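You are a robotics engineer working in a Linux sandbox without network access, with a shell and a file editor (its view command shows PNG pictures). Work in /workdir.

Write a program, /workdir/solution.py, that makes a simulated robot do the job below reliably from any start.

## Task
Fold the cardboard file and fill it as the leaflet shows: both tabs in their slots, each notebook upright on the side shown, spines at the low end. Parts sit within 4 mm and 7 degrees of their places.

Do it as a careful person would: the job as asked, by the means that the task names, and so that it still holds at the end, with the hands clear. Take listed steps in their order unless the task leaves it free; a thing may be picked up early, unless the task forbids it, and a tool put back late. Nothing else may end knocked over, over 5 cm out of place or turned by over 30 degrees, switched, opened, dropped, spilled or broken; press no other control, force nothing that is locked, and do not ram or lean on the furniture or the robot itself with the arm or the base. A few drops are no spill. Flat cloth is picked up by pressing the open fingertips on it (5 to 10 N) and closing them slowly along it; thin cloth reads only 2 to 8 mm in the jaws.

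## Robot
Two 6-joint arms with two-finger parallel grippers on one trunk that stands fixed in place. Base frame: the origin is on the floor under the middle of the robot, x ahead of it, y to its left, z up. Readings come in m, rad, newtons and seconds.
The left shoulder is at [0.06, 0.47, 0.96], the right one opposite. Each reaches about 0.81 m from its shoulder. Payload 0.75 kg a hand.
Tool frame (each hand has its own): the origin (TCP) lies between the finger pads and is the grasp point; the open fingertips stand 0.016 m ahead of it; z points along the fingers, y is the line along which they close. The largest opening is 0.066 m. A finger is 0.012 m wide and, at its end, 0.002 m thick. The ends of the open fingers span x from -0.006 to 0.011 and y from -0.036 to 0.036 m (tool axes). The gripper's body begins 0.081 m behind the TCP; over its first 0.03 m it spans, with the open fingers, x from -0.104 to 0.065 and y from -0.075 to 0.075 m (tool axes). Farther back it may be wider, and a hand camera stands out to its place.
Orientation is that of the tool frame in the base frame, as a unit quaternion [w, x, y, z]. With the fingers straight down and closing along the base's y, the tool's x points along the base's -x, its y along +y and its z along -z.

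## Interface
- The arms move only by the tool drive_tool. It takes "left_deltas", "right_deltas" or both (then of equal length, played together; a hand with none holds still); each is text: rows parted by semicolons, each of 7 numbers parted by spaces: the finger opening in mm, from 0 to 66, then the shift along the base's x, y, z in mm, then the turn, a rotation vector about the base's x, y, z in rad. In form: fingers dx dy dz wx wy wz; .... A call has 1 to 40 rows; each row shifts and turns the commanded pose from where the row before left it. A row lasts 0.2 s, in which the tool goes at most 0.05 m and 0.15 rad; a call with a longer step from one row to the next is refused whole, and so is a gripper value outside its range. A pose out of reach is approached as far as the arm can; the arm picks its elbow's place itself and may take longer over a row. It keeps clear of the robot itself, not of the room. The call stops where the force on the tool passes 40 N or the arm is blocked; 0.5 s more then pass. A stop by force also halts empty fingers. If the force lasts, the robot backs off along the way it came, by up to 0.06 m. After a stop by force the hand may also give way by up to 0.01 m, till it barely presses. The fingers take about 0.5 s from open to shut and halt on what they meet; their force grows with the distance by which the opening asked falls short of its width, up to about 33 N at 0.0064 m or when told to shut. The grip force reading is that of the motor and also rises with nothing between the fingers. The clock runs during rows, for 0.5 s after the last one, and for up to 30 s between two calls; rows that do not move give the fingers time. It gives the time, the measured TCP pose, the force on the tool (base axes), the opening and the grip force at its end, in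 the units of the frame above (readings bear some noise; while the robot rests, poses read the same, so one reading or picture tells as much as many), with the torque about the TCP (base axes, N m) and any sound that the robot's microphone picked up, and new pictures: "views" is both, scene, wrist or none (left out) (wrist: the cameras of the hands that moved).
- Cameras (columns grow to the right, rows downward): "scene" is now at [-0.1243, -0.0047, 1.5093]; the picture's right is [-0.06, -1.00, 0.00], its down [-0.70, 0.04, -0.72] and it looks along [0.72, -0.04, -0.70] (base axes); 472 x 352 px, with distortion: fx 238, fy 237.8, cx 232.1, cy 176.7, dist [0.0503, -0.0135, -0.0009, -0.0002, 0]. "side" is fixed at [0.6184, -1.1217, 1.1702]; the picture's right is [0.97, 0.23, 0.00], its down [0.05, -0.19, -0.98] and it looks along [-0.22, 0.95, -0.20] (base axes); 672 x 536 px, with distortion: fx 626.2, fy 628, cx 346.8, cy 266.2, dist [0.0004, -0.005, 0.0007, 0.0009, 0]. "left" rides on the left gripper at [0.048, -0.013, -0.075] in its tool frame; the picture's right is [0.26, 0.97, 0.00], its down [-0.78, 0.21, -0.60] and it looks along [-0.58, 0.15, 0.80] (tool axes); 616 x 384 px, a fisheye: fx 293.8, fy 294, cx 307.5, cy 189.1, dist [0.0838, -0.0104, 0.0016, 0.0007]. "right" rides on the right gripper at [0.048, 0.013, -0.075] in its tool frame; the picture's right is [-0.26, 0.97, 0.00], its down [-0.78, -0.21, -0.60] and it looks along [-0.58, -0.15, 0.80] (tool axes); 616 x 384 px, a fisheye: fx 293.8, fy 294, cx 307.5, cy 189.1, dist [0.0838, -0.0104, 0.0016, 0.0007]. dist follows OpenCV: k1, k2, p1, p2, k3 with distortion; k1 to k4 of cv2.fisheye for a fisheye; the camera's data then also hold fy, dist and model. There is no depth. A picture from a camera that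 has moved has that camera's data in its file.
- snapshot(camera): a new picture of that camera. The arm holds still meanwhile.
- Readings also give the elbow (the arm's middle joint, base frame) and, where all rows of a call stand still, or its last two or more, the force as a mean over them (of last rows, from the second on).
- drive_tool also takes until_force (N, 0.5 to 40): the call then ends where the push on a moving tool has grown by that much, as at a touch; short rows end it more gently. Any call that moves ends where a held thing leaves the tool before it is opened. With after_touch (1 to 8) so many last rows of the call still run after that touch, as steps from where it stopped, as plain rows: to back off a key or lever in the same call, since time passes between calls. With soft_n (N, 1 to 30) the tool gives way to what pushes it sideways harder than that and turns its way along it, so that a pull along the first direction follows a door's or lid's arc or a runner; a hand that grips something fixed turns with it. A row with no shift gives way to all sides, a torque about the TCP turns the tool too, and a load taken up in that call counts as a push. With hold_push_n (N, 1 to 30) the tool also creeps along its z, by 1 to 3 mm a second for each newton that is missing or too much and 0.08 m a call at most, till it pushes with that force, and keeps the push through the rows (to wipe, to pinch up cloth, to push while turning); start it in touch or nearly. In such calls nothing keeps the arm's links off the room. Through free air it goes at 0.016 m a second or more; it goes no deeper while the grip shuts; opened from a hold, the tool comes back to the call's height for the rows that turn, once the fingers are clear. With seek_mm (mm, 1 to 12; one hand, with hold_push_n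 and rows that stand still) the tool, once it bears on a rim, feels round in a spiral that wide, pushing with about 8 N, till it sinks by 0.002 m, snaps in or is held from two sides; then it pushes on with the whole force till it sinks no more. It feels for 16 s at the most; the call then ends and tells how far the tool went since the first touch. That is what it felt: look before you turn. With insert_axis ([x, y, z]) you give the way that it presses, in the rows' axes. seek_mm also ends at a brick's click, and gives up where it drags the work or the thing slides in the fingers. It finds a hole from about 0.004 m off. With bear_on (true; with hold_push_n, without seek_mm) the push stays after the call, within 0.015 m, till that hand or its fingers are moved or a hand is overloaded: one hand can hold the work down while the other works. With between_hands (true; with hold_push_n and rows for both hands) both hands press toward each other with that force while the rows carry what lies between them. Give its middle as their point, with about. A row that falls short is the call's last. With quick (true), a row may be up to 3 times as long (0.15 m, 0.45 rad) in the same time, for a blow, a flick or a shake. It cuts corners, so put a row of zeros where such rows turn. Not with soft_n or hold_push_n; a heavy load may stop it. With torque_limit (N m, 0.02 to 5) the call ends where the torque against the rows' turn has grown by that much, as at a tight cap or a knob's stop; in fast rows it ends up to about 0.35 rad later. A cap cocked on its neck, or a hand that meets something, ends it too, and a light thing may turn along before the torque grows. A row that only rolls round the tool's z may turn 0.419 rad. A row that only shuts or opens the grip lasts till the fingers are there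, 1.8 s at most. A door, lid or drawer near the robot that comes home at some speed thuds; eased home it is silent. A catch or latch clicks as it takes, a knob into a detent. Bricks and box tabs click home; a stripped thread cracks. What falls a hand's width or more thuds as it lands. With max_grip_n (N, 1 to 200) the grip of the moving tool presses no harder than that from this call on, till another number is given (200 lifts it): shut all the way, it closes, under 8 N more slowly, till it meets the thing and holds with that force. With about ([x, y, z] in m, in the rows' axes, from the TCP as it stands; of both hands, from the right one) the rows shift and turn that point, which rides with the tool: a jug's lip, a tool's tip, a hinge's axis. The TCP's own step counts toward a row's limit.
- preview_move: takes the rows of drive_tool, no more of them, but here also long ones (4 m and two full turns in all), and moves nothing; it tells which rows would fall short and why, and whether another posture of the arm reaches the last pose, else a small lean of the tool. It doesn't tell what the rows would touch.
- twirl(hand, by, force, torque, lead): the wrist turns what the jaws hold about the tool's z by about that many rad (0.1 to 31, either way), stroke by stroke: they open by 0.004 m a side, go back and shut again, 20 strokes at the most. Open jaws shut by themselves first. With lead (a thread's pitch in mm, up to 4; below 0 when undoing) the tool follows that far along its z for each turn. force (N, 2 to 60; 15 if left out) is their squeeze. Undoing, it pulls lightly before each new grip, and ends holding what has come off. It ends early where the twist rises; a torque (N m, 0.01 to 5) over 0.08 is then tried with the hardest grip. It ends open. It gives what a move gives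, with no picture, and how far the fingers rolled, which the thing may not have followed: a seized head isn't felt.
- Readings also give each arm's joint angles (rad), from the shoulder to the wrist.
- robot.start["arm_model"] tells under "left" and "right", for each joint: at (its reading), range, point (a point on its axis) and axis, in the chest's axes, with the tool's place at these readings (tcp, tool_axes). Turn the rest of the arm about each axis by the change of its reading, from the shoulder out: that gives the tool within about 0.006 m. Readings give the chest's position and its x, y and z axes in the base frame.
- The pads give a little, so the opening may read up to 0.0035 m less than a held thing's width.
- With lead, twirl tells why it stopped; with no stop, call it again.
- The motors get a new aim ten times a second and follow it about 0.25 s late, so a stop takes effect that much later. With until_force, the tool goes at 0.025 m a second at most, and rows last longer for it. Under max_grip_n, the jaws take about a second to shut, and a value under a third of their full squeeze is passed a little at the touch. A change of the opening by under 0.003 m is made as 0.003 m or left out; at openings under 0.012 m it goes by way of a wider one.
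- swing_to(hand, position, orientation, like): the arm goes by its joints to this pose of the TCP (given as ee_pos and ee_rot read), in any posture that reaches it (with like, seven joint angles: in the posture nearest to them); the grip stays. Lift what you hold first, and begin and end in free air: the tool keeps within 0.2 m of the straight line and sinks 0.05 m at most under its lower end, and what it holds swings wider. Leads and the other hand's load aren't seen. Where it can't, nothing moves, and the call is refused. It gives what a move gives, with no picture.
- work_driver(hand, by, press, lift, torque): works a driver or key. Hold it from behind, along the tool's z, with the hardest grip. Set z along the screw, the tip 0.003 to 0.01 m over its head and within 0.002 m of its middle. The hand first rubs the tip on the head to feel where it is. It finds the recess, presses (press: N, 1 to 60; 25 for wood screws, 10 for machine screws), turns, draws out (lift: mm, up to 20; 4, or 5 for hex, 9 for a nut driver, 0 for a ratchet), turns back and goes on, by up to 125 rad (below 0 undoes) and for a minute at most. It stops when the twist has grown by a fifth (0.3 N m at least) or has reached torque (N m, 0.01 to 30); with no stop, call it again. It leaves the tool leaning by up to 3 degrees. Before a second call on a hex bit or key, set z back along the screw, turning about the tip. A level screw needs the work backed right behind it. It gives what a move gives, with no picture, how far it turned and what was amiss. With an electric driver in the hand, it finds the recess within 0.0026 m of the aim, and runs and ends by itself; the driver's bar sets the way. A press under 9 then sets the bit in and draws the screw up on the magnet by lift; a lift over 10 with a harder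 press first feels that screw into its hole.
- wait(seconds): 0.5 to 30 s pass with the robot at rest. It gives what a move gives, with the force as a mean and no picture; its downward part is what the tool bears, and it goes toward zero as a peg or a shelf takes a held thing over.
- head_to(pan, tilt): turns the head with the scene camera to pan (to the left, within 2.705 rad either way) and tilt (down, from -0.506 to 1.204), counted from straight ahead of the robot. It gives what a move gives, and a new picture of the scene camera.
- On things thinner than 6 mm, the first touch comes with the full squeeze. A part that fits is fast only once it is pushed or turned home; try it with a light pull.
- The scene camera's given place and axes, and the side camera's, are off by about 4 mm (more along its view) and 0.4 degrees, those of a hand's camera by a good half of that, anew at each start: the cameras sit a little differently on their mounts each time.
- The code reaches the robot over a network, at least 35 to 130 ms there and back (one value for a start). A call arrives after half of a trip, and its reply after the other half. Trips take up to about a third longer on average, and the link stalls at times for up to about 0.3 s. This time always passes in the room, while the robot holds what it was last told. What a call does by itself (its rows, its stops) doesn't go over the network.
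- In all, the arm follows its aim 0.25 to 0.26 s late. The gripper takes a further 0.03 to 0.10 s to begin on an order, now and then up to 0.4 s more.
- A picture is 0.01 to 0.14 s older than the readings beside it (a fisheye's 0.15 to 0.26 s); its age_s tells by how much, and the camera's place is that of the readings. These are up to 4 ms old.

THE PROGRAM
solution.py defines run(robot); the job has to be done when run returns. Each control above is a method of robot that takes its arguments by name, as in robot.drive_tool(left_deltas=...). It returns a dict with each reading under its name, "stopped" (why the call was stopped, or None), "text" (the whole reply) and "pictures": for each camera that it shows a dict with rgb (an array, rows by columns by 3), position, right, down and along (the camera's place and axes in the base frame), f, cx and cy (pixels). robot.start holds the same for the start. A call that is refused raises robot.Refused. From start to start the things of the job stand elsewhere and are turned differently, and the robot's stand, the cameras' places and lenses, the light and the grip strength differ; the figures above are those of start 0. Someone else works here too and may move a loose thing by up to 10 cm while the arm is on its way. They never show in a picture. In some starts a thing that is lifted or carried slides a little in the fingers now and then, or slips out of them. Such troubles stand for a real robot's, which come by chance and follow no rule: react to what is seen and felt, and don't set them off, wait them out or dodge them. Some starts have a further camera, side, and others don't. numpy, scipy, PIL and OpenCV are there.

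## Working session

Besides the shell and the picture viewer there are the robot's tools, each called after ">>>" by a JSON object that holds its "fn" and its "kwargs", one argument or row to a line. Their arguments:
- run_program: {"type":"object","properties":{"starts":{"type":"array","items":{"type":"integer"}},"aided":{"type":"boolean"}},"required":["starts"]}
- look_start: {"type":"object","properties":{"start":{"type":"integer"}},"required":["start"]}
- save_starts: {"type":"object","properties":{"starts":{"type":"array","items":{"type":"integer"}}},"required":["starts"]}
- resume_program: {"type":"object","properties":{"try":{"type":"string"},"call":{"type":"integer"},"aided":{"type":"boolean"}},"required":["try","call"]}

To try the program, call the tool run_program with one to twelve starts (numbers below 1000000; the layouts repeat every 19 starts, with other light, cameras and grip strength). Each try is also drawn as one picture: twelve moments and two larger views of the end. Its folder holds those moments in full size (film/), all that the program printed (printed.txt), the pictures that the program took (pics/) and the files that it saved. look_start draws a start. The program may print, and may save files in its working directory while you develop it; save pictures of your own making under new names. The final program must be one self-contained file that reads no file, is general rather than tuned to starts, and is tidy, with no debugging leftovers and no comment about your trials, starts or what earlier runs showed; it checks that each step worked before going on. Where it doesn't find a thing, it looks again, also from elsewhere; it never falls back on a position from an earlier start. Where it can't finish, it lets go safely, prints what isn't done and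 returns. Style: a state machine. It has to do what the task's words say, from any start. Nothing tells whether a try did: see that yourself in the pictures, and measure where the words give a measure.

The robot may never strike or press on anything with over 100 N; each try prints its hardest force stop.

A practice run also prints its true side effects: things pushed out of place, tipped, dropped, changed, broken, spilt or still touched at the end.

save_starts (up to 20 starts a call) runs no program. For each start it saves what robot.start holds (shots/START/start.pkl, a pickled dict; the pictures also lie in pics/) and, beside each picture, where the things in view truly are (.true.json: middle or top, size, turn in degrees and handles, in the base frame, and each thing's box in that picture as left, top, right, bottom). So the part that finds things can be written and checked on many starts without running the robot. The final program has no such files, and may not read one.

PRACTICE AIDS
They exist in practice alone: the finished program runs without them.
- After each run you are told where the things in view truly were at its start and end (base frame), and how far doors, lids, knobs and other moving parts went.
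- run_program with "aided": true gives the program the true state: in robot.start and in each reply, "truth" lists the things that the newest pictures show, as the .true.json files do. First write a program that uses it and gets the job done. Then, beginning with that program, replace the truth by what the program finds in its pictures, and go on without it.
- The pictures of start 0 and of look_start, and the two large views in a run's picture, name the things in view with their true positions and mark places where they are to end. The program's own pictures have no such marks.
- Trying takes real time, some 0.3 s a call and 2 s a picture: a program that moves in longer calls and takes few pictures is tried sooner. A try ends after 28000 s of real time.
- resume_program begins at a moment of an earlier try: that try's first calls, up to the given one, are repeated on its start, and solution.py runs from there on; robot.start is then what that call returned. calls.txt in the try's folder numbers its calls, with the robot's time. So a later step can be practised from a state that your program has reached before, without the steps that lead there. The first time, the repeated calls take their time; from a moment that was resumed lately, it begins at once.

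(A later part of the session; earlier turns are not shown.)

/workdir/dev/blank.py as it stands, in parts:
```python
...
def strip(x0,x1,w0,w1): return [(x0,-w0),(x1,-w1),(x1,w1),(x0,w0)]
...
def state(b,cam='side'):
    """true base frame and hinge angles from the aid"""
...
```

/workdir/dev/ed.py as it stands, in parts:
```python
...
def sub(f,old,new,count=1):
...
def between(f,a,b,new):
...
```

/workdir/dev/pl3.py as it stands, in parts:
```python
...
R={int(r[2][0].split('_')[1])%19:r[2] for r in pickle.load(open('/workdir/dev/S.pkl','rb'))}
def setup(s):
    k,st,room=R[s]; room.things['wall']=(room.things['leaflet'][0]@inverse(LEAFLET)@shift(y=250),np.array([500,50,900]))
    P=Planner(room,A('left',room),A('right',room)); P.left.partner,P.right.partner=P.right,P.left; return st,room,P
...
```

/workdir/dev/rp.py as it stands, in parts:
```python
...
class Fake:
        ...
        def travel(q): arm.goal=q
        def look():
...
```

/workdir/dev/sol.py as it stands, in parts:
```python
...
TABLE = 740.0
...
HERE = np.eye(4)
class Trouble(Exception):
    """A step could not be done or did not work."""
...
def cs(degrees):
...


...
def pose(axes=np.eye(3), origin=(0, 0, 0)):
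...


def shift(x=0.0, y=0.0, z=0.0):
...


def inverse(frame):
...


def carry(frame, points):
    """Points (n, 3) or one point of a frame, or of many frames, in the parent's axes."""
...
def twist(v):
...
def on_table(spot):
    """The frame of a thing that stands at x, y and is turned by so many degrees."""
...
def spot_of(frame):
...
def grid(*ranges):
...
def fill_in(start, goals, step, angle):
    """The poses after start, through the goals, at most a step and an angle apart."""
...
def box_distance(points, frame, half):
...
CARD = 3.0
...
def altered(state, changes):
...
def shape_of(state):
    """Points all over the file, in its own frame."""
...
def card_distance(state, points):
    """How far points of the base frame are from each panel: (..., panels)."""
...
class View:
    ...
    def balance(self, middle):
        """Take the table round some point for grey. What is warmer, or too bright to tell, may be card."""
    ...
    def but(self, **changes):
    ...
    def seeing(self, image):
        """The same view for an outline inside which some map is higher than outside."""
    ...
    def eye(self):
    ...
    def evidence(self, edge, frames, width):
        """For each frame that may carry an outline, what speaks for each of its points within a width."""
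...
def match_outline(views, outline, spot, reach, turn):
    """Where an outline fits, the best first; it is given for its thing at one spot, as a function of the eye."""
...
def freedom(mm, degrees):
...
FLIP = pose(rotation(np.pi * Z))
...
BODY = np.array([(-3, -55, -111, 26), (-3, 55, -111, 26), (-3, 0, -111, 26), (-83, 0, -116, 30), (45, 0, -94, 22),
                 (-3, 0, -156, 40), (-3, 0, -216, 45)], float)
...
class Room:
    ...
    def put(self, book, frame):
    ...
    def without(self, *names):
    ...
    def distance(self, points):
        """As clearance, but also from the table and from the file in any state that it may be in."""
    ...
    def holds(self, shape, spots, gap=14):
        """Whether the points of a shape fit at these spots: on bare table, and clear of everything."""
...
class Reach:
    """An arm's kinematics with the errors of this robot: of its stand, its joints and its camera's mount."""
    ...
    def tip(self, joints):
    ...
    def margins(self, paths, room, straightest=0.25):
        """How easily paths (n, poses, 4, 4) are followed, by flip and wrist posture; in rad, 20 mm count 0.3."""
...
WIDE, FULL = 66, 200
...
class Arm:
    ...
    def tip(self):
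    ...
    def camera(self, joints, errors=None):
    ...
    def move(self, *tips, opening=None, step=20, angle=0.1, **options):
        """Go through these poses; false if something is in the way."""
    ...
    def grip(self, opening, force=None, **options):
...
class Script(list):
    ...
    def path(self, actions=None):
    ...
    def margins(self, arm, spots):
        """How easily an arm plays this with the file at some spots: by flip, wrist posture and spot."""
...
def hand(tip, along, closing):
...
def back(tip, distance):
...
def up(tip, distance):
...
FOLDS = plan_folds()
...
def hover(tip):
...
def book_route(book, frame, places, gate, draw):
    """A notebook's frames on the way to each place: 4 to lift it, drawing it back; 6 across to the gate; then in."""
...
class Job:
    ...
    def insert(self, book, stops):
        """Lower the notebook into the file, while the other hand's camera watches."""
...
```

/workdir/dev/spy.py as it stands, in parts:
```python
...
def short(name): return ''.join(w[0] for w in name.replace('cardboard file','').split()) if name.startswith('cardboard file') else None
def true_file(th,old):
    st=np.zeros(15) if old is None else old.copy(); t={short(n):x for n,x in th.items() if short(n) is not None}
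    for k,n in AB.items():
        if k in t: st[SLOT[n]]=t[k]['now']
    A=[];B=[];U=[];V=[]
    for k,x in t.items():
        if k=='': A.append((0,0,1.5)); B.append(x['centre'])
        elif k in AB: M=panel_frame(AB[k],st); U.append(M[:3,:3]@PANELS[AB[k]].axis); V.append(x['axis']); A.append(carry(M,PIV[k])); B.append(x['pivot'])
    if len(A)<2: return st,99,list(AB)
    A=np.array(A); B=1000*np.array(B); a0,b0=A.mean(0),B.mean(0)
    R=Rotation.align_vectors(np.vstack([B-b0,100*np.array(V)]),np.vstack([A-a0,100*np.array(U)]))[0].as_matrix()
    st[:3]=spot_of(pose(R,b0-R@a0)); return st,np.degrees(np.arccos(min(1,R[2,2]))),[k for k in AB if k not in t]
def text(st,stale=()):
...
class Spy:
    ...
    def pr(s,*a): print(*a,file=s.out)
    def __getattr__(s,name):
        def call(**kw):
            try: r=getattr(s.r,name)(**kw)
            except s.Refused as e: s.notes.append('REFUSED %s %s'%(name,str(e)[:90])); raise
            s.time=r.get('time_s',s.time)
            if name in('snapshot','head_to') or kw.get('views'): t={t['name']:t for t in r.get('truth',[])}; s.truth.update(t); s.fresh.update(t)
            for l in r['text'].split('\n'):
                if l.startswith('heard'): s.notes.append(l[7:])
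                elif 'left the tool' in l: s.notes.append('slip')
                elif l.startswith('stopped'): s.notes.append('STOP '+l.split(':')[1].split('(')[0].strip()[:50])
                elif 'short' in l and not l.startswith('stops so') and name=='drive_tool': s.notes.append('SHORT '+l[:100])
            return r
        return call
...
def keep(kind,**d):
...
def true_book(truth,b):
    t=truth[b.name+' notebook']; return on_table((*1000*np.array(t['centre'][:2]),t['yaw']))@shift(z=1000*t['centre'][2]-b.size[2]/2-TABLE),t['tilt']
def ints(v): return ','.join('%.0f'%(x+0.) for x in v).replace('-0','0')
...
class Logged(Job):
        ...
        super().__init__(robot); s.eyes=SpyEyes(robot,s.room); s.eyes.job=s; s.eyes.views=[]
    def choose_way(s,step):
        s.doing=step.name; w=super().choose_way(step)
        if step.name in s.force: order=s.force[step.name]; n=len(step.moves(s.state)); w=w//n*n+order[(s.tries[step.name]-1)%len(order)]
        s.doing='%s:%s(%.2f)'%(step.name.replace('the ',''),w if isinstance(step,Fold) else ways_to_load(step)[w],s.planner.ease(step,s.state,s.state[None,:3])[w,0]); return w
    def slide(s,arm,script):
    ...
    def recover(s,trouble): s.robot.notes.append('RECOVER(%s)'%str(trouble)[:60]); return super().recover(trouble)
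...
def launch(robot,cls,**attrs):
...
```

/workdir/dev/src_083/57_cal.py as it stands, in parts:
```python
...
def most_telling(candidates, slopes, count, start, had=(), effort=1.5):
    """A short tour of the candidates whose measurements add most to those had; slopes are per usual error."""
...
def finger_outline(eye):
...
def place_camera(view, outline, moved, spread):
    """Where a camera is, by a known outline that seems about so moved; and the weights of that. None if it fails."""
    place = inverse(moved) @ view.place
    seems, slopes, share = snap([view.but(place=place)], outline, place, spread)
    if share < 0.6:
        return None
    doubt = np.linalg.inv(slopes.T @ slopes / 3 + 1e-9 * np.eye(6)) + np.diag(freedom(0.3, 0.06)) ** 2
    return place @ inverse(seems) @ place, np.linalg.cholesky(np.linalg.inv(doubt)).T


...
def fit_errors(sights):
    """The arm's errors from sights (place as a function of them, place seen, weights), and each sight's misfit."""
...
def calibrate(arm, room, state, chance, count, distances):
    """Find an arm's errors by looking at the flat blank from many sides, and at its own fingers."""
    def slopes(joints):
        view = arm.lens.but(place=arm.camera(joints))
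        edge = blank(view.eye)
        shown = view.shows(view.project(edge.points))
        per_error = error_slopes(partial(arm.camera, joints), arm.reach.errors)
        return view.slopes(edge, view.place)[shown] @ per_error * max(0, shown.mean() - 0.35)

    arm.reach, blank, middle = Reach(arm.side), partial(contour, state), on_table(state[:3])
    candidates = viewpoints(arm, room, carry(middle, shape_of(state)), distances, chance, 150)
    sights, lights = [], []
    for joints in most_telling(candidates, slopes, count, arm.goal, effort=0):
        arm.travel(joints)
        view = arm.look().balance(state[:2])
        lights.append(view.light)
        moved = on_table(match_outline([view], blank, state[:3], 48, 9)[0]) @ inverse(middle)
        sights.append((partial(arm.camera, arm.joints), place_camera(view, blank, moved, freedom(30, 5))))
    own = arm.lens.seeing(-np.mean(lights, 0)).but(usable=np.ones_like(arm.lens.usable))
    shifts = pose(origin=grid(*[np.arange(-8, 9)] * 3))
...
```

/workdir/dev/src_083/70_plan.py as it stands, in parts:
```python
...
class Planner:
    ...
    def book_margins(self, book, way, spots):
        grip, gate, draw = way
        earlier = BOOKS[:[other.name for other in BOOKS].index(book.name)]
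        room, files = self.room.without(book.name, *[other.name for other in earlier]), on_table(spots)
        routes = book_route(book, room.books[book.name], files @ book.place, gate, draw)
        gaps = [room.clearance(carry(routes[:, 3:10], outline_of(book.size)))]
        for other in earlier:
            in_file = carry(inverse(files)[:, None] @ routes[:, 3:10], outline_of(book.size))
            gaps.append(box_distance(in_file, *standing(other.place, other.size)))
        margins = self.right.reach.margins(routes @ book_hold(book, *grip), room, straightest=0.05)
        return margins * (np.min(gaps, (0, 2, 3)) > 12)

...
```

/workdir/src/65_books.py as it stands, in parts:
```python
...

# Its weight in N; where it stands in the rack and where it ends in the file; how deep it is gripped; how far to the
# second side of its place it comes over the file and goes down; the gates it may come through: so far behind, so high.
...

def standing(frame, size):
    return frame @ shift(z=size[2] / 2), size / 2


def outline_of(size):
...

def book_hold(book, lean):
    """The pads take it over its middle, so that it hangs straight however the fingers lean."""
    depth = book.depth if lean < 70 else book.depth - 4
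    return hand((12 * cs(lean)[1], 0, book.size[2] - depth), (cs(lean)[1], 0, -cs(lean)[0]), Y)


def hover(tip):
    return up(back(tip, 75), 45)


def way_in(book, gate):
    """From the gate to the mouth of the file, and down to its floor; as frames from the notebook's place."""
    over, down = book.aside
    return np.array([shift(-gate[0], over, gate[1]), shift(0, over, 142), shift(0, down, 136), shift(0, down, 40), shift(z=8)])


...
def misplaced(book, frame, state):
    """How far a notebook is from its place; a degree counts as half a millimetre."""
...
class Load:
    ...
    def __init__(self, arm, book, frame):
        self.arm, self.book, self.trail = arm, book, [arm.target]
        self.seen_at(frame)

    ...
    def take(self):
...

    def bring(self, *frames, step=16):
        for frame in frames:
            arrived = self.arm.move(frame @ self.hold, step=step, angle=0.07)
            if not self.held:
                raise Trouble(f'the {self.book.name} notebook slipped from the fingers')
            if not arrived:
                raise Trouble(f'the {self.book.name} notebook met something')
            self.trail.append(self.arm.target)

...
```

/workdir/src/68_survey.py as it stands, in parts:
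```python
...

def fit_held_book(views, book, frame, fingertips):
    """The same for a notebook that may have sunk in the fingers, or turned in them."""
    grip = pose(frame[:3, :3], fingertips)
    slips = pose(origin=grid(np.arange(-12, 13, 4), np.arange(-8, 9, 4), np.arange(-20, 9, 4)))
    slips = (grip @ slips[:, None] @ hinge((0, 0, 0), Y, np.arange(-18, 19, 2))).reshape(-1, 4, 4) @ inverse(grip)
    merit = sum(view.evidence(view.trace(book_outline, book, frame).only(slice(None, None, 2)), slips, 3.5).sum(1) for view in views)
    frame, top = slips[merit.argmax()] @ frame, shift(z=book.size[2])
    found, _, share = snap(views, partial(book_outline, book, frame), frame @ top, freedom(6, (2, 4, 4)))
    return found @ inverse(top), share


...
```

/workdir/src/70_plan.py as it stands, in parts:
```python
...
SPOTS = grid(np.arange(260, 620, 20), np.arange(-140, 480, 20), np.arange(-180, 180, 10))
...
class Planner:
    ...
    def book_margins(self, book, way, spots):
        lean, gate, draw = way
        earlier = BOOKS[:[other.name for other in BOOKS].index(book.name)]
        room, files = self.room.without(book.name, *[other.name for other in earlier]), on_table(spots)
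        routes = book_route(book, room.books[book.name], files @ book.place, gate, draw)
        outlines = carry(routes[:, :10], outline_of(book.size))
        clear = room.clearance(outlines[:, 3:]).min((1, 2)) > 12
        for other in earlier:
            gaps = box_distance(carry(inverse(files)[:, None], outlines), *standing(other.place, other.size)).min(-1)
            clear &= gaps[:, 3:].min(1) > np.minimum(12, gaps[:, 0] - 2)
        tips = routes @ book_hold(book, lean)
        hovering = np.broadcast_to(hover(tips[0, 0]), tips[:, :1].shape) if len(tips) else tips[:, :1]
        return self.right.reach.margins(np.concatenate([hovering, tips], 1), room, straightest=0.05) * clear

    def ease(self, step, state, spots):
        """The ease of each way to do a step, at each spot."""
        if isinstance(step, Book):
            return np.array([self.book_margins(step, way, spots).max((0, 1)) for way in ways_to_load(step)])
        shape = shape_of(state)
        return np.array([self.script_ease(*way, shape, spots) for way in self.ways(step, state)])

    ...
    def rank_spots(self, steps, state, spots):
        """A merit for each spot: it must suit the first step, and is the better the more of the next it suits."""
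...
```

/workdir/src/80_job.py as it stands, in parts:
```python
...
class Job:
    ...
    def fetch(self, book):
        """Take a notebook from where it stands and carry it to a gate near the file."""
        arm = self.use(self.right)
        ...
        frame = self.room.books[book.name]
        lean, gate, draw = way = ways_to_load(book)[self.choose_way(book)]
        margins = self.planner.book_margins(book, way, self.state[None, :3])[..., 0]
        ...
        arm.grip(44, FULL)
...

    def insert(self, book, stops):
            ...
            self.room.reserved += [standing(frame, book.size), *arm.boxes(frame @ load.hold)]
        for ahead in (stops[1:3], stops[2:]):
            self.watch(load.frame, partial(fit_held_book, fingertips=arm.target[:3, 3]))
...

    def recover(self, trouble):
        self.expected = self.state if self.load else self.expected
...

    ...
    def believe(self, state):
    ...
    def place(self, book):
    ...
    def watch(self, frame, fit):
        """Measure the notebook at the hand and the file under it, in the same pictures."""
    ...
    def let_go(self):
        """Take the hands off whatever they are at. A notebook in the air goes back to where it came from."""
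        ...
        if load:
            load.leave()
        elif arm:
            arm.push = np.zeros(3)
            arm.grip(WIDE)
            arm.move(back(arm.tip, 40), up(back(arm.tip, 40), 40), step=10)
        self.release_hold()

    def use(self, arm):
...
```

View /workdir/dev/a.png

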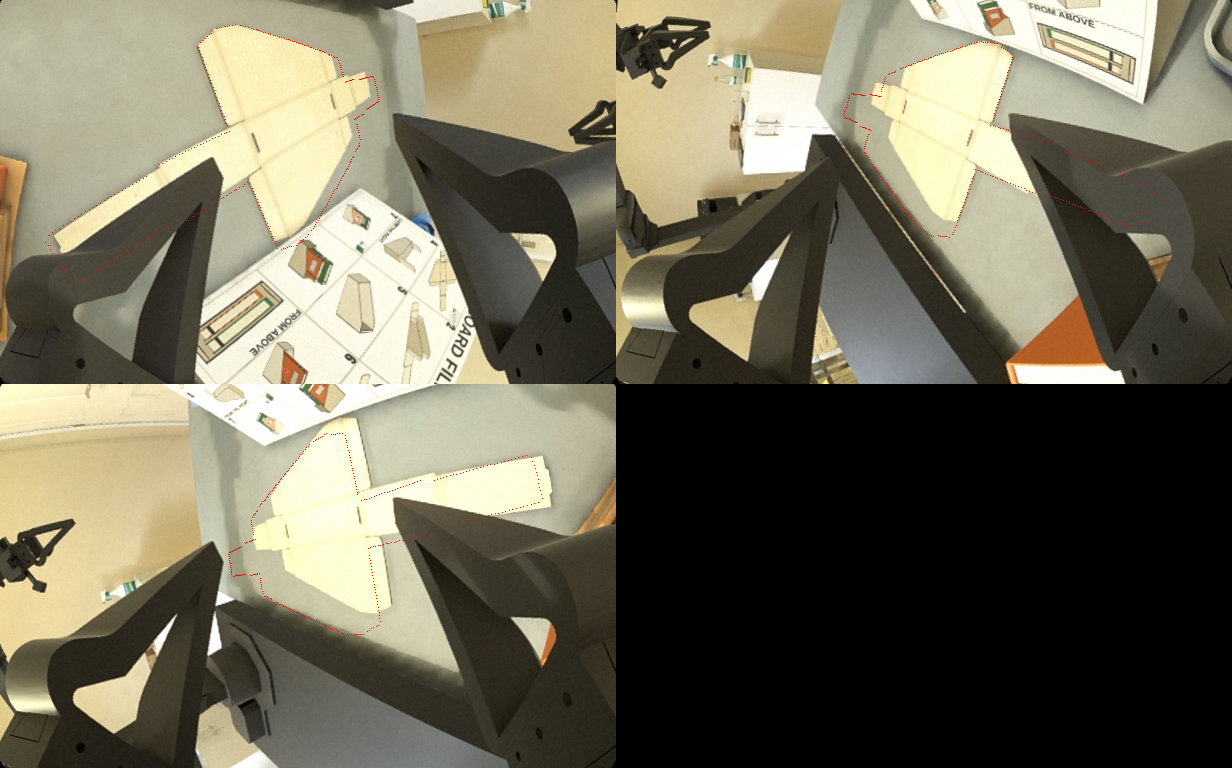

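```bash
cd /workdir; cat > /tmp/r.py <<'EOF'
import sys; sys.path.insert(0,'/workdir/dev')
from pl3 import *
b=BOOKS[0]
for s in (0,1,8,9,13,14,16,17,5,11):
    st,room,P=setup(s); out=[]; r=room.without(b.name)
    for lean in (30,45,60,75,88):
        row=[]
        for x in (0,-10,-20,-30):
            hold=hand((x,0,b.size[2]-(30 if lean<70 else 26)),(cs(lean)[1],0,-cs(lean)[0]),Y)
            e=[P.right.reach.margins(np.concatenate([hover(room.books[b.name]@hold)[None,None],book_route(b,room.books[b.name],HERE[None],(0,150),d)[:,:4]@hold],1),r,0.05).max() for d in(0,70)]
            row.append('%2d'%max(0,100*max(e))+('d' if e[1]>e[0]+.03 else ' '))
        out.append(''.join(row))
    print('%2d'%s,' | '.join(out))
EOF
python3 /tmp/r.py
```

```text
Traceback (most recent call last):
  File "/tmp/r.py", line 10, in <module>
    e=[P.right.reach.margins(np.concatenate([hover(room.books[b.name]@hold)[None,None],book_route(b,room.books[b.name],HERE[None],(0,150),d)[:,:4]@hold],1),r,0.05).max() for d in(0,70)]
       ~~~~~~~~~~~~~~~~~~~~~^^^^^^^^^^^^^^^^^^^^^^^^^^^^^^^^^^^^^^^^^^^^^^^^^^^^^^^^^^^^^^^^^^^^^^^^^^^^^^^^^^^^^^^^^^^^^^^^^^^^^^^^^^^^^^^^^^^^^^^^^^^^^^^^^^^^^^^
  File "/workdir/dev/sol.py", line 790, in margins
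    things, floor = self.gaps(tips[fair], room)
                    ~~~~~~~~~^^^^^^^^^^^^^^^^^^
  File "/workdir/dev/sol.py", line 770, in gaps
    return (np.minimum(room.clearance(balls), shoulder) - SHUT_HAND[:, 3]).min(-1), floor
                       ~~~~~~~~~~~~~~^^^^^^^
  File "/workdir/dev/sol.py", line 734, in clearance
    return np.min([box_distance(points, *box) for box in (*self.things.values(), *self.reserved)], 0)
                                                                                  ^^^^^^^^^^^^^
AttributeError: 'Room' object has no attribute 'reserved'
```

```bash
cd /workdir; sed -i 's/    k,st,room=R\[s\]; /    k,st,room=R[s]; room.reserved=[]; room.file_states=[]; /' dev/pl3.py; python3 /tmp/r.py
```

```text
 0  0  5d20d22d |  0d 2  9 20  |  0  6 21 36  |  7 22 37 48  | 11 26 38 39 
 1  0  3d20d25d |  0d 2  9 20  |  0  6 21 34  |  7 22 37 52d | 11 26 41 52 
 8 25d25d25d25d |  0  2  9 20  |  0  6 21 36  |  7 22 37 52  | 11 26 41 56 
 9 25d25d25d25d |  0  2  9 20  |  0  6 21 29  |  7 22 37 49d | 11 26 41 56 
13  0  0  0  0  |  0d 2d 9d19d |  0  6 16 13  |  7d21d22d23d | 11 26 41d47d
14 25d25d25d25  |  0  2  9 20  |  0  6 16 17d |  7 22 35d36d | 11 26 41 56 
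16 20d25d25d25d |  0  2  9 20  |  0  6 21 36  |  7 22 37 52  | 11 26 41 54 
17 20d19d17 19  |  0  2  9 20  |  0  6 21 36  |  7 22 37 43  | 11 26 33 33 
 5 25 25 25 25  |  0  2  9 20  |  0  6 21 36  |  7 22 35 49  | 11 26 36 35 
11 25 25 25 25  |  0  2  9 20  |  0  6 21 36  |  7 22 37 45  | 11 26 36 35 
```

```bash
cd /workdir; cat > /tmp/e.py <<'EOF'
import sys; sys.path.insert(0,'/workdir/dev')
from ed import *
between('57_cal.py','    sights, lights = [], []',None,'''    shots = []
    for joints in most_telling(candidates, slopes, count, arm.goal, effort=0):
        arm.travel(joints)
        shots.append((arm.look().balance(state[:2]), arm.joints))
    own = arm.lens.seeing(-np.mean([view.light for view, _ in shots], 0)).but(usable=np.ones_like(arm.lens.usable))
    shifts = pose(origin=grid(*[np.arange(-8, 9)] * 3))
    moved = shifts[own.evidence(finger_outline(own.eye), shifts, 1).sum(1).argmax()]
    fingers = lambda errors: arm.mount @ twist(errors[12:]), place_camera(own, finger_outline, moved, freedom(6, 0.1))
    for _ in range(2):
        sights = [(place_with, *seen) for place_with, seen in (fingers, *[sight(*shot) for shot in shots]) if seen]
        while sights:
            errors, misfits = fit_errors(sights)
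            if misfits.max() < 5:
                arm.reach = Reach(arm.side, errors)
                break
            del sights[misfits.argmax()]
    if len(sights) < max(5, count - 2):
        raise Trouble(f'the views of the {arm.side} hand do not agree')
''')
sub('57_cal.py','''    arm.reach, blank, middle = Reach''','''    def sight(view, joints):
        view = view.but(place=arm.camera(joints))
        moved = on_table(match_outline([view], blank, state[:3], 48, 9)[0]) @ inverse(middle)
        return partial(arm.camera, joints), place_camera(view, blank, moved, freedom(30, 5))

    arm.reach, blank, middle = Reach''')
sub('57_cal.py','outline, place, spread)\n','outline, place, spread, (14, 10, 7, 5, 4, 3, 3))\n')
between('65_books.py','# Its weight in N','def standing','''# Its weight in N; where it stands in the rack and where it ends in the file; how deep it is gripped; the grips, by
# the fingers' lean and their place along its top; how far to the second side of its place it comes over the file and
# goes down; and the gates it may come through: so far behind its place and so high.
Book = namedtuple('Book', 'name size weight tint slot place depth grips aside gates')
BOOKS = (Book('orange', np.array([150, 22, 185]), 4.8, (0.4, 0.4), shift(0, 36, 10), shift(0, -14.5, CARD), 30,
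              ((0, 0), (15, 3), (30, 2), (75, -16), (88, -14), (60, -22)), (7, 7), ((0, 152),)),
         Book('green', np.array([155, 24, 210]), 6.1, (-0.2, 0.2), shift(0, -36, 10), shift(0, 14, CARD), 21,
              ((0, 0), (15, 3), (30, 5), (45, 5), (60, 3), (72, 0), (82, -5)), (12, -1.5), ((0, 212), (185, 148))))


def ways_to_load(book):
    return [(grip, gate, draw) for grip in book.grips for gate in book.gates for draw in (0, 70)]


''')
between('65_books.py','def book_hold','def hover','''def book_hold(book, lean, x):
    depth = book.depth if lean < 70 else book.depth - 4
    return hand((x, 0, book.size[2] - depth), (cs(lean)[1], 0, -cs(lean)[0]), Y)


''')
sub('65_books.py','''    return np.array([shift(-gate[0], over, gate[1]), shift(0, over, 142), shift(0, down, 136), shift(0, down, 40), shift(z=8)])''',
'''    return pose(origin=[(-gate[0], over, gate[1]), (0, over, 144), (0, down, 138), (0, down, 108), (0, down, 44), (0, 0, 12)])''')
between('65_books.py','    def bring(self',None,'''    def reach(self, frame, step):
        """Take the notebook to a frame; false if it meets something or comes to rest on it."""
        arrived = self.arm.move(frame @ self.hold, step=step, angle=0.07)
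        if not self.held:
            raise Trouble(f'the {self.book.name} notebook slipped from the fingers')
        return arrived and (self.arm.tip - self.arm.target)[2, 3] < 6

    def bring(self, *frames, step=16):
        for frame in frames:
            if not self.reach(frame, step):
                raise Trouble(f'the {self.book.name} notebook met something')
            self.trail.append(frame)

    def set_down(self, frame):
        """Hand the weight over to what is below, and open the fingers a little."""
        if not self.reach(up(frame, -1.5), 3):
            raise Trouble(f'the {self.book.name} notebook does not go down')
        self.arm.load = 0
        self.arm.move(self.arm.target)
        self.arm.grip(self.book.size[1] + 10)

    def retreat(self, room):
        """Go back with the notebook to where there is bare table to stand it on, or else to where it came from."""
        outline, others = outline_of(self.book.size), room.without(self.book.name)
        while len(self.trail) > 2:
            here = self.trail.pop()
            self.reach(here, 8)
            spots = spot_of(here) + grid((0, -50, 50, -100, 100), (0, -50, 50, -100, 100), [0])
            for low in on_table(spots[others.holds(outline, spots, 30)]):
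                path = np.array([here, *fill_in(here, [up(low, here[2, 3] - TABLE), low], 40, 1)])
                clear = others.distance(carry(path, outline) + 25 * Z).min() > 15
                if clear and self.arm.reach.margins((path @ self.hold)[None], others, 0.05)[0].max() > 0.1:
                    self.bring(*path, step=8)
                    return low
        return self.trail[0]

    def leave(self, room):
        """Take the hand away, having put down what it still holds."""
        if self.held:
            frame = self.retreat(room)
            room.put(self.book, frame)
            self.set_down(frame)
        self.arm.load = 0
        self.arm.grip(self.book.size[1] + 12)
        self.arm.move(up(self.arm.target, self.book.depth + 30), step=6)
        self.arm.grip(WIDE)
''')
sub('65_books.py','self.arm, self.book, self.trail = arm, book, [arm.target]','self.arm, self.book, self.trail = arm, book, [frame]')
sub('70_plan.py','lean, gate, draw = way','grip, gate, draw = way')
between('70_plan.py','        tips = routes @ book_hold','    def ease(self','''        hold = book_hold(book, *grip)
        own = box_distance(carry(hold @ np.array([HERE, FLIP]), BODY[:, :3]), *standing(HERE, book.size)) - BODY[:, 3]
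        tips = np.concatenate([routes[:, :1] @ hover(hold), routes @ hold], 1)
        margins = self.right.reach.margins(tips, room, straightest=0.05)
        return np.minimum(margins, 0.35 + 0.03 * own.min(1)[:, None, None]) * clear

''')
sub('80_job.py','lean, gate, draw = way = ','grip, gate, draw = way = ')
sub('80_job.py','book_hold(book, lean)','book_hold(book, *grip)')
between('80_job.py','        for ahead in (stops[1:3]','    def recover(self','''        held = partial(fit_held_book, fingertips=inverse(load.hold)[:3, 3])
        self.watch(load.frame, held)
        load.bring(self.place(book) @ stops[1], step=8)
        for _ in range(3):
            load.bring(self.place(book) @ stops[2], step=6)
            self.watch(load.frame, held)
            if all(load.reach(self.place(book) @ stop, 5) for stop in stops[2:]):
                return partial(self.seat, book)
            load.reach(up(load.frame, 138 - (load.frame[2, 3] - TABLE)), 6)
        raise Trouble(f'the {book.name} notebook does not go into the file')

    def seat(self, book):
        """Stand the notebook on the file's floor, and shift it until it is seen to be in its place."""
        load = self.load
        for corrections in range(4):
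            load.set_down(self.place(book))
            self.filed[book.name] = book
            self.room.put(book, self.place(book))
            self.watch(self.place(book), fit_book)
            if corrections == 3 or misplaced(book, load.frame, self.state) < 1.8:
                break
            load.take()
            load.reach(up(load.frame, 8), 3)
            load.reach(up(self.place(book), 8), 3)
        self.let_go()
        return self.inspect

''')
sub('80_job.py',"held = partial(fit_held_book, fingertips=inverse(load.hold)[:3, 3])\n        self.watch(load.frame, held)","self.watch(load.frame, fit_held_book)")
sub('80_job.py',"self.watch(load.frame, held)","self.watch(load.frame, fit_held_book)")
sub('80_job.py',"load.leave()","load.leave(self.room)")
sub('68_survey.py','def fit_held_book(views, book, frame, fingertips):','def fit_held_book(views, book, frame):')
sub('68_survey.py','grip = pose(frame[:3, :3], fingertips)','grip = frame @ shift(z=book.size[2] - book.depth)')
sub('80_job.py','''        elif arm:
            arm.push = np.zeros(3)
            arm.grip(WIDE)
            arm.move(back(arm.tip, 40), up(back(arm.tip, 40), 40), step=10)
''','''        elif arm:
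            arm.push = np.zeros(3)
            arm.grip(WIDE)
            if self.room.distance(arm.tip[:3, 3]) < 50:
                arm.move(back(arm.tip, 40), up(back(arm.tip, 40), 40), step=10)
''')
D='/workdir/dev/spy.py'
sub(D,"elif l.startswith('stopped'): s.notes.append('STOP '+l.split(':')[1].split('(')[0].strip()[:50])","""elif l.startswith('stopped'):
                    s.notes.append('STOP '+l.split(':')[1].split('(')[0].strip()[:50])
                    if name=='swing_to': s.notes.append(l+str(np.round(kw['like'],2).tolist())+str(r[kw['hand']+'_joint angles'])+str(r[kw['hand']+'_ft_force']))""")
sub(D,"def true_file(th,old):","W=np.eye(4)\ndef true_file(th,old):")
sub(D,"st[:3]=spot_of(pose(R,b0-R@a0));","st[:3]=spot_of(W@pose(R,b0-R@a0));")
sub(D,"return on_table((*1000*np.array(t['centre'][:2]),t['yaw']))","return W@on_table((*1000*np.array(t['centre'][:2]),t['yaw']))")
sub(D,"    def choose_way(s,step):","""    def calibrate(s):
        if s.robot.truth:
            W[:]=HERE; W[:]=on_table(s.state[:3])@inverse(on_table(true_file(s.robot.truth,None)[0][:3])); keep('W',W=W.copy())
        return super().calibrate()
    def choose_way(s,step):""")
sub(D,"w if isinstance(step,Fold) else ways_to_load(step)[w]","w if isinstance(step,Fold) else str(ways_to_load(step)[w]).replace(' ','')")
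EOF
python3 /tmp/e.py; python3 dev/build.py; python3 dev/rp.py 082 | cut -c1-200
cat > solution.py <<'EOF'
import sys; sys.path.insert(0,'/workdir/dev')
from spy import *
import spy
class VEyes(SpyEyes):
    def find_file(s,arm,guesses,*a): j=s.job; s.robot.pr('%4d'%s.robot.r._n,j.doing,' '.join(s.robot.notes)); s.robot.notes.clear(); j.doing=''; return j.state
    def follow_file(s,views,state,boxes): return state
class Virtual(Logged):
    def __init__(s,robot):
        super().__init__(robot); s.eyes=VEyes(robot,s.room); s.eyes.job=s; s.eyes.views=[]
    def calibrate(s):
        nxt=super().calibrate(); flat=s.state; st=flat
        for f in ALL: st=altered(st,f.result)
        spots=SPOTS[s.room.holds(shape_of(st),SPOTS)]
        spots=spots[card_distance(flat,carry(on_table(spots),grid(np.arange(-80,81,20),(-30,30),[3]))).min((1,2))>22]
        m=s.planner.rank_spots([BOOKS[0]],st,spots); st[:3]=spots[m.argmax()]; s.robot.pr('virtual',st[:3],m.max()); s.believe(st); s.slides=9
        spy.true_file=lambda th,old:(st,0,[]); return nxt
ALL=list(FOLDS)
def run(robot):
    sol.FOLDS.clear(); sol.BOOKS=BOOKS=tuple(b._replace(place=up(b.place,-3)) for b in sol.BOOKS); spy.BOOKS=BOOKS; globals()['BOOKS']=BOOKS
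    launch(robot,Virtual,MOST_TROUBLES=3)
EOF
(timeout 500 python3 dev/pl3.py 13 0 > /tmp/pl3.txt 2>&1 &)
```

```text
082_start118 l 1.00 1.00 1.00 1.00 1.00 1.00 1.00 1.00 1.00 1.00 [2.6 0.9 0.9 1.5 1.  0.9 1.7 1.3 1.3 1.8] 1.00 1.00 1.00 1.00 1.00 1.00 1.00 1.00 1.00 [2.6 0.9 0.9 1.4 1.  1.  1.7 1.3 1.3 1.8] [ 0.9 
082_start118 r 1.00 0.98 1.00 0.98 0.99 0.98 0.98 [1.4 0.6 1.1 1.2 0.8 0.8 1.1] 0.98 1.00 0.98 0.99 0.98 0.98 [1.4 0.6 1.1 1.2 0.8 0.8 1.1] [ 0.6  0.2 -0.4  0.8  0.9  0.2  0.  -0.8 -0.6  0.1 -0.3  0.6
082_start121 l 1.00 1.00 0.98 0.98 1.00 1.00 1.00 1.00 1.00 1.00 [2.3 1.6 1.3 1.7 1.2 1.  1.2 0.3 0.5 1.4] 1.00 0.98 0.98 1.00 1.00 1.00 1.00 1.00 1.00 [2.3 1.6 1.3 1.7 1.3 1.  1.2 0.4 0.5 1.4] [ 0.9 
082_start121 r 1.00 1.00 1.00 0.55 1.00 1.00 0.47 [0.7 1.3 1.5 1.4 1.1] 1.00 1.00 1.00 1.00 1.00 0.99 [0.6 2.2 1.  1.3 1.8 1.1 1.5] [-0.5 -0.1 -0.1  0.6  0.2 -1.6 -0.2 -0.5 -0.6  2.2 -0.9 -0.1  0.2 -0
082_start124 l 1.00 0.99 1.00 1.00 1.00 0.99 0.99 1.00 0.98 0.99 [2.  1.1 1.2 1.3 0.9 0.6 1.  0.6 1.5 0.4] 0.99 1.00 1.00 1.00 0.99 0.99 1.00 0.98 0.99 [2.  1.1 1.2 1.2 0.9 0.6 1.  0.6 1.5 0.4] [ 1.1 
082_start124 r 1.00 0.98 1.00 1.00 0.98 0.98 1.00 [1.5 1.5 0.6 1.4 1.4 0.8 0.6] 0.98 1.00 1.00 0.98 0.98 1.00 [1.6 1.6 0.6 1.5 1.3 0.7 0.6] [ 0.4 -0.1 -0.4 -0.3 -0.1  0.5  0.1 -0.2 -0.  -1.3 -0.1 -0.5
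082_start132 l 1.00 0.99 1.00 1.00 1.00 1.00 1.00 1.00 0.97 1.00 [2.7 0.8 1.4 1.1 0.9 1.7 0.9 1.2 1.1 1.3] 0.99 1.00 1.00 1.00 1.00 1.00 1.00 0.97 1.00 [2.6 0.8 1.4 1.1 0.9 1.8 0.9 1.3 1.2 1.3] [ 0.7 
082_start132 r 1.00 0.98 0.98 0.98 0.99 0.99 0.98 [1.7 1.5 1.2 1.6 1.4 1.4 1.1] 0.98 0.98 0.98 0.99 0.99 0.98 [1.7 1.5 1.2 1.6 1.5 1.5 1.1] [ 1.   0.3 -0.1 -0.4 -0.9 -0.1 -0.   0.4  1.  -0.2  0.8  0.2
```

>>> {"fn": "run_program", "kwargs": {
  "starts": [213,214,224,217],
  "aided": true
}}

```text
start 213: the program ran to its end; ended at 506 s after 285 calls; force stops 4, the hardest at 40 N; side effects: none; picture: runs/083_start213/film.png
truly, at the start (base frame, m): cardboard file middle [0.415, 0.301, 0.741], turned -108.0 degrees; orange notebook middle [0.38, -0.111, 0.842], turned -25.0 degrees; green notebook middle [0.349, -0.176, 0.855], turned -25.0 degrees; notebook rack middle [0.364, -0.143, 0.775], turned -115.0 degrees; cardboard file tall inner wall middle [0.325, 0.031, 0.741], turned to -0.0 degrees (shut 90.0, open 0.0); cardboard file tall wall top middle [0.345, 0.091, 0.741], turned to -0.0 degrees (shut 90.0, open 0.0); cardboard file first side middle [0.334, 0.316, 0.741], turned to -0.0 degrees (shut 90.0, open 0.0); cardboard file first side tall ear middle [0.296, 0.227, 0.741], turned to 0.0 degrees (shut 90.0, open 0.0); cardboard file tall outer wall middle [0.365, 0.151, 0.741], turned to 0.0 degrees (shut 90.0, open 0.0); cardboard file first side low ear middle [0.394, 0.421, 0.741], turned to 0.0 degrees (shut 90.0, open 0.0); cardboard file second side middle [0.489, 0.264, 0.741], turned to -0.0 degrees (shut 90.0, open 0.0); cardboard file low outer wall middle [0.455, 0.421, 0.741], turned to 0.0 degrees (shut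 90.0, open 0.0); cardboard file second side tall ear middle [0.466, 0.17, 0.741], turned to 0.0 degrees (shut 90.0, open 0.0); cardboard file second side low ear middle [0.505, 0.384, 0.741], turned to 0.0 degrees (shut 90.0, open 0.0); cardboard file low wall top middle [0.466, 0.452, 0.741], turned to -0.0 degrees (shut 90.0, open 0.0); cardboard file low inner wall middle [0.476, 0.482, 0.741], turned to -0.0 degrees (shut 90.0, open 0.0)
truly, at the end (base frame, m): cardboard file middle [0.412, 0.311, 0.741], turned -106.0 degrees; orange notebook middle [0.464, -0.044, 0.832], turned -8.0 degrees; green notebook middle [0.353, 0.139, 0.755], turned -3.0 degrees; cardboard file low wall top middle [0.455, 0.464, 0.742], turned to 0.2 degrees (shut 90.0, open 0.0); cardboard file low inner wall middle [0.464, 0.495, 0.742], turned to 0.2 degrees (shut 90.0, open 0.0); cardboard file low outer wall middle [0.446, 0.433, 0.742], turned to 0.1 degrees (shut 90.0, open 0.0); cardboard file first side low ear middle [0.385, 0.43, 0.742], turned to 0.0 degrees (shut 90.0, open 0.0); cardboard file second side low ear middle [0.497, 0.399, 0.742], turned to 0.0 degrees (shut 90.0, open 0.0); blue plug middle [0.482, -0.579, 0.746], turned 0.0 degrees; cardboard file first side middle [0.33, 0.323, 0.741], turned to -0.0 degrees (shut 90.0, open 0.0); green plug middle [0.58, -0.577, 0.746], turned 0.0 degrees; cardboard file second side middle [0.487, 0.278, 0.742], turned to 0.0 degrees (shut 90.0, open 0.0); green plug middle [0.632, -0.585, 0.746], turned 0.0 degrees
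truly, parts that move: cardboard file tall inner wall turns from 90 (shut) to 0 (open) degrees: -0 at the start, -0 to 0.5 on the way, 0 at the end; cardboard file tall wall top turns from 90 (shut) to 0 (open) degrees: -0 at the start, -0.5 to -0 on the way, -0 at the end; cardboard file first side turns from 90 (shut) to 0 (open) degrees: -0 at the start, -0 to 1 on the way, -0 at the end; cardboard file first side tall ear turns from 90 (shut) to 0 (open) degrees: 0 at the start, 0 to 0 on the way, 0 at the end; cardboard file tall outer wall turns from 90 (shut) to 0 (open) degrees: 0 at the start, 0 to 0 on the way, 0 at the end; cardboard file first side low ear turns from 90 (shut) to 0 (open) degrees: 0 at the start, 0 to 0 on the way, 0 at the end; cardboard file second side turns from 90 (shut) to 0 (open) degrees: -0 at the start, -0.2 to 0.3 on the way, 0 at the end; cardboard file low outer wall turns from 90 (shut) to 0 (open) degrees: 0 at the start, 0 to 0.6 on the way, 0.1 at the end
Trouble: the green notebook is not where it should be
Trouble: the green notebook slipped from the fingers
Trouble: the green notebook is not where it should be
Trouble: the green notebook met something
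Trouble: the green notebook met something
Not done: put the green notebook in its place.

start 214: the program ran to its end; ended at 580 s after 342 calls; force stops 0; side effects: none; picture: runs/083_start214/film.png
truly, at the start (base frame, m): cardboard file middle [0.419, 0.108, 0.741], turned -96.0 degrees; orange notebook middle [0.377, -0.295, 0.842], turned -5.0 degrees; green notebook middle [0.371, -0.367, 0.855], turned -5.0 degrees; cardboard file first side tall ear middle [0.319, 0.01, 0.741], turned to 0.0 degrees (shut 90.0, open 0.0); cardboard file first side middle [0.337, 0.104, 0.741], turned to -0.0 degrees (shut 90.0, open 0.0); cardboard file tall outer wall middle [0.403, -0.049, 0.741], turned to 0.0 degrees (shut 90.0, open 0.0); cardboard file second side middle [0.499, 0.088, 0.741], turned to -0.0 degrees (shut 90.0, open 0.0); cardboard file second side tall ear middle [0.498, -0.008, 0.741], turned to 0.0 degrees (shut 90.0, open 0.0); cardboard file tall wall top middle [0.397, -0.113, 0.741], turned to -0.0 degrees (shut 90.0, open 0.0); cardboard file first side low ear middle [0.372, 0.22, 0.741], turned to 0.0 degrees (shut 90.0, open 0.0); cardboard file low outer wall middle [0.432, 0.234, 0.741], turned to 0.0 degrees (shut 90.0, open 0.0); cardboard file second side low ear middle [0.488, 0.209, 0.741], turned to 0.0 degrees (shut 90.0, open 0.0); notebook rack middle [0.374, -0.331, 0.775], turned -95.0 degrees; cardboard file tall inner wall middle [0.391, -0.175, 0.741], turned to -0.0 degrees (shut 90.0, open 0.0); cardboard file low wall top middle [0.435, 0.266, 0.741], turned to -0.0 degrees (shut 90.0, open 0.0); cardboard file low inner wall middle [0.438, 0.297, 0.741], turned to -0.0 degrees (shut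 90.0, open 0.0)
truly, at the end (base frame, m): cardboard file middle [0.419, 0.108, 0.741], turned -96.0 degrees; orange notebook middle [0.276, -0.14, 0.833], turned 79.0 degrees; green notebook middle [0.34, -0.136, 0.845], turned 81.0 degrees; notebook rack middle [0.374, -0.332, 0.775], turned -95.0 degrees; cardboard file low inner wall middle [0.438, 0.297, 0.741], turned to -0.0 degrees (shut 90.0, open 0.0); cardboard file low wall top middle [0.435, 0.266, 0.741], turned to -0.0 degrees (shut 90.0, open 0.0); cardboard file low outer wall middle [0.432, 0.234, 0.741], turned to 0.0 degrees (shut 90.0, open 0.0)
truly, parts that move: cardboard file first side tall ear turns from 90 (shut) to 0 (open) degrees: 0 at the start, 0 to 0 on the way, 0 at the end; cardboard file first side turns from 90 (shut) to 0 (open) degrees: -0 at the start, -0 to -0 on the way, -0 at the end; cardboard file tall outer wall turns from 90 (shut) to 0 (open) degrees: 0 at the start, 0 to 0 on the way, 0 at the end; cardboard file second side turns from 90 (shut) to 0 (open) degrees: -0 at the start, -0 to -0 on the way, -0 at the end; cardboard file second side tall ear turns from 90 (shut) to 0 (open) degrees: 0 at the start, 0 to 0 on the way, 0 at the end; cardboard file tall wall top turns from 90 (shut) to 0 (open) degrees: -0 at the start, -0 to -0 on the way, -0 at the end; cardboard file first side low ear turns from 90 (shut) to 0 (open) degrees: 0 at the start, 0 to 0 on the way, 0 at the end; cardboard file low outer wall turns from 90 (shut) to 0 (open) degrees: 0 at the start, 0 to 0 on the way, 0 at the end
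Trouble: the green notebook is not where it should be
Trouble: the green notebook does not go down
Trouble: no room to green
Trouble: no room to green
Not done: put the green notebook in its place.

start 224: the program ran to its end; ended at 688 s after 406 calls; force stops 0; side effects: none; picture: runs/083_start224/film.png
truly, at the start (base frame, m): cardboard file middle [0.361, 0.37, 0.741], turned -85.0 degrees; orange notebook middle [0.398, -0.095, 0.842], turned 6.0 degrees; green notebook middle [0.405, -0.167, 0.855], turned 6.0 degrees; cardboard file first side middle [0.28, 0.351, 0.741], turned to -0.0 degrees (shut 90.0, open 0.0); cardboard file first side tall ear middle [0.281, 0.255, 0.741], turned to 0.0 degrees (shut 90.0, open 0.0); cardboard file tall outer wall middle [0.375, 0.213, 0.741], turned to 0.0 degrees (shut 90.0, open 0.0); cardboard file second side middle [0.443, 0.366, 0.741], turned to -0.0 degrees (shut 90.0, open 0.0); cardboard file second side tall ear middle [0.46, 0.271, 0.741], turned to 0.0 degrees (shut 90.0, open 0.0); notebook rack middle [0.401, -0.131, 0.775], turned -84.0 degrees; cardboard file tall wall top middle [0.381, 0.149, 0.741], turned to -0.0 degrees (shut 90.0, open 0.0); cardboard file first side low ear middle [0.292, 0.472, 0.741], turned to 0.0 degrees (shut 90.0, open 0.0); cardboard file second side low ear middle [0.409, 0.482, 0.741], turned to 0.0 degrees (shut 90.0, open 0.0); cardboard file low outer wall middle [0.349, 0.496, 0.741], turned to 0.0 degrees (shut 90.0, open 0.0); cardboard file tall inner wall middle [0.387, 0.087, 0.741], turned to -0.0 degrees (shut 90.0, open 0.0); file leaflet middle [0.653, 0.28, 0.873], turned -97.0 degrees; cardboard file low wall top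 middle [0.346, 0.528, 0.741], turned to -0.0 degrees (shut 90.0, open 0.0)
truly, at the end (base frame, m): cardboard file middle [0.361, 0.37, 0.741], turned -85.0 degrees; orange notebook middle [0.268, -0.108, 0.832], turned 101.0 degrees; green notebook middle [0.451, -0.268, 0.845], turned 38.0 degrees; blue plug middle [0.432, -0.529, 0.746], turned 0.0 degrees; cardboard file second side low ear middle [0.409, 0.482, 0.741], turned to 0.0 degrees (shut 90.0, open 0.0); cardboard file low outer wall middle [0.349, 0.496, 0.741], turned to 0.0 degrees (shut 90.0, open 0.0); green plug middle [0.53, -0.527, 0.746], turned 0.0 degrees; cardboard file second side middle [0.443, 0.366, 0.741], turned to -0.0 degrees (shut 90.0, open 0.0); cardboard file low wall top middle [0.346, 0.528, 0.741], turned to -0.0 degrees (shut 90.0, open 0.0); cardboard file low inner wall middle [0.343, 0.56, 0.741], turned to -0.0 degrees (shut 90.0, open 0.0); cardboard file first side low ear middle [0.292, 0.472, 0.741], turned to 0.0 degrees (shut 90.0, open 0.0); green plug middle [0.582, -0.535, 0.746], turned 0.0 degrees; file leaflet middle [0.653, 0.28, 0.873], turned -97.0 degrees; cardboard file first side middle [0.28, 0.351, 0.741], turned to -0.0 degrees (shut 90.0, open 0.0); cardboard file second side tall ear middle [0.46, 0.271, 0.741], turned to 0.0 degrees (shut 90.0, open 0.0)
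truly, parts that move: cardboard file first side turns from 90 (shut) to 0 (open) degrees: -0 at the start, -0 to -0 on the way, -0 at the end; cardboard file first side tall ear turns from 90 (shut) to 0 (open) degrees: 0 at the start, 0 to 0 on the way, 0 at the end; cardboard file tall outer wall turns from 90 (shut) to 0 (open) degrees: 0 at the start, 0 to 0 on the way, 0 at the end; cardboard file second side turns from 90 (shut) to 0 (open) degrees: -0 at the start, -0 to -0 on the way, -0 at the end; cardboard file second side tall ear turns from 90 (shut) to 0 (open) degrees: 0 at the start, 0 to 0 on the way, 0 at the end; cardboard file tall wall top turns from 90 (shut) to 0 (open) degrees: -0 at the start, -0 to -0 on the way, -0 at the end; cardboard file first side low ear turns from 90 (shut) to 0 (open) degrees: 0 at the start, 0 to 0 on the way, 0 at the end; cardboard file second side low ear turns from 90 (shut) to 0 (open) degrees: 0 at the start, 0 to 0 on the way, 0 at the end
Trouble: the orange notebook is not where it should be
Trouble: the green notebook is not where it should be
Trouble: the left hand finds no place to look from
Trouble: the green notebook does not go down
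Trouble: the green notebook does not go down
Not done: put the orange notebook in its place; put the green notebook in its place.

start 217: the program ran to its end; ended at 627 s after 372 calls; force stops 0; side effects: none; picture: runs/083_start217/film.png
truly, at the start (base frame, m): cardboard file middle [0.306, 0.155, 0.741], turned -50.0 degrees; orange notebook middle [0.618, -0.105, 0.842], turned 55.0 degrees; green notebook middle [0.676, -0.147, 0.855], turned 55.0 degrees; cardboard file first side middle [0.251, 0.094, 0.741], turned to -0.0 degrees (shut 90.0, open 0.0); cardboard file second side middle [0.376, 0.199, 0.741], turned to -0.0 degrees (shut 90.0, open 0.0); cardboard file first side tall ear middle [0.306, 0.015, 0.741], turned to 0.0 degrees (shut 90.0, open 0.0); cardboard file second side tall ear middle [0.444, 0.131, 0.741], turned to 0.0 degrees (shut 90.0, open 0.0); cardboard file tall outer wall middle [0.408, 0.034, 0.741], turned to 0.0 degrees (shut 90.0, open 0.0); cardboard file first side low ear middle [0.193, 0.2, 0.741], turned to 0.0 degrees (shut 90.0, open 0.0); cardboard file second side low ear middle [0.282, 0.275, 0.741], turned to 0.0 degrees (shut 90.0, open 0.0); cardboard file low outer wall middle [0.225, 0.252, 0.741], turned to 0.0 degrees (shut 90.0, open 0.0); cardboard file tall wall top middle [0.449, -0.015, 0.741], turned to -0.0 degrees (shut 90.0, open 0.0); cardboard file low wall top middle [0.204, 0.277, 0.741], turned to -0.0 degrees (shut 90.0, open 0.0); cardboard file low inner wall middle [0.184, 0.301, 0.741], turned to -0.0 degrees (shut 90.0, open 0.0); cardboard file tall inner wall middle [0.489, -0.063, 0.741], turned to -0.0 degrees (shut 90.0, open 0.0); file leaflet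 middle [0.599, 0.359, 0.873], turned -54.0 degrees
truly, at the end (base frame, m): cardboard file middle [0.306, 0.155, 0.741], turned -50.0 degrees; orange notebook middle [0.363, -0.11, 0.832], turned 132.0 degrees; green notebook middle [0.691, -0.146, 0.855], turned 53.0 degrees; file leaflet middle [0.599, 0.359, 0.873], turned -54.0 degrees; blue cloth middle [0.389, 0.672, 0.761], its own corners [[0.342, 0.766, 0.741], [0.367, 0.656, 0.741], [0.441, 0.544, 0.741], [0.426, 0.773, 0.744]], 24% lying open; cardboard file second side low ear middle [0.282, 0.275, 0.741], turned to 0.0 degrees (shut 90.0, open 0.0)
truly, parts that move: cardboard file first side turns from 90 (shut) to 0 (open) degrees: -0 at the start, -0 to -0 on the way, -0 at the end; cardboard file second side turns from 90 (shut) to 0 (open) degrees: -0 at the start, -0 to -0 on the way, -0 at the end; cardboard file first side tall ear turns from 90 (shut) to 0 (open) degrees: 0 at the start, 0 to 0 on the way, 0 at the end; cardboard file second side tall ear turns from 90 (shut) to 0 (open) degrees: 0 at the start, 0 to 0 on the way, 0 at the end; cardboard file tall outer wall turns from 90 (shut) to 0 (open) degrees: 0 at the start, 0 to 0 on the way, 0 at the end; cardboard file first side low ear turns from 90 (shut) to 0 (open) degrees: 0 at the start, 0 to 0 on the way, 0 at the end; cardboard file second side low ear turns from 90 (shut) to 0 (open) degrees: 0 at the start, 0 to 0 on the way, 0 at the end; cardboard file low outer wall turns from 90 (shut) to 0 (open) degrees: 0 at the start, 0 to 0 on the way, 0 at the end
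Trouble: the green notebook met something
Trouble: the green notebook met something
Trouble: the green notebook met something
Trouble: the green notebook met something
Not done: put the orange notebook in its place; put the green notebook in its place.
```

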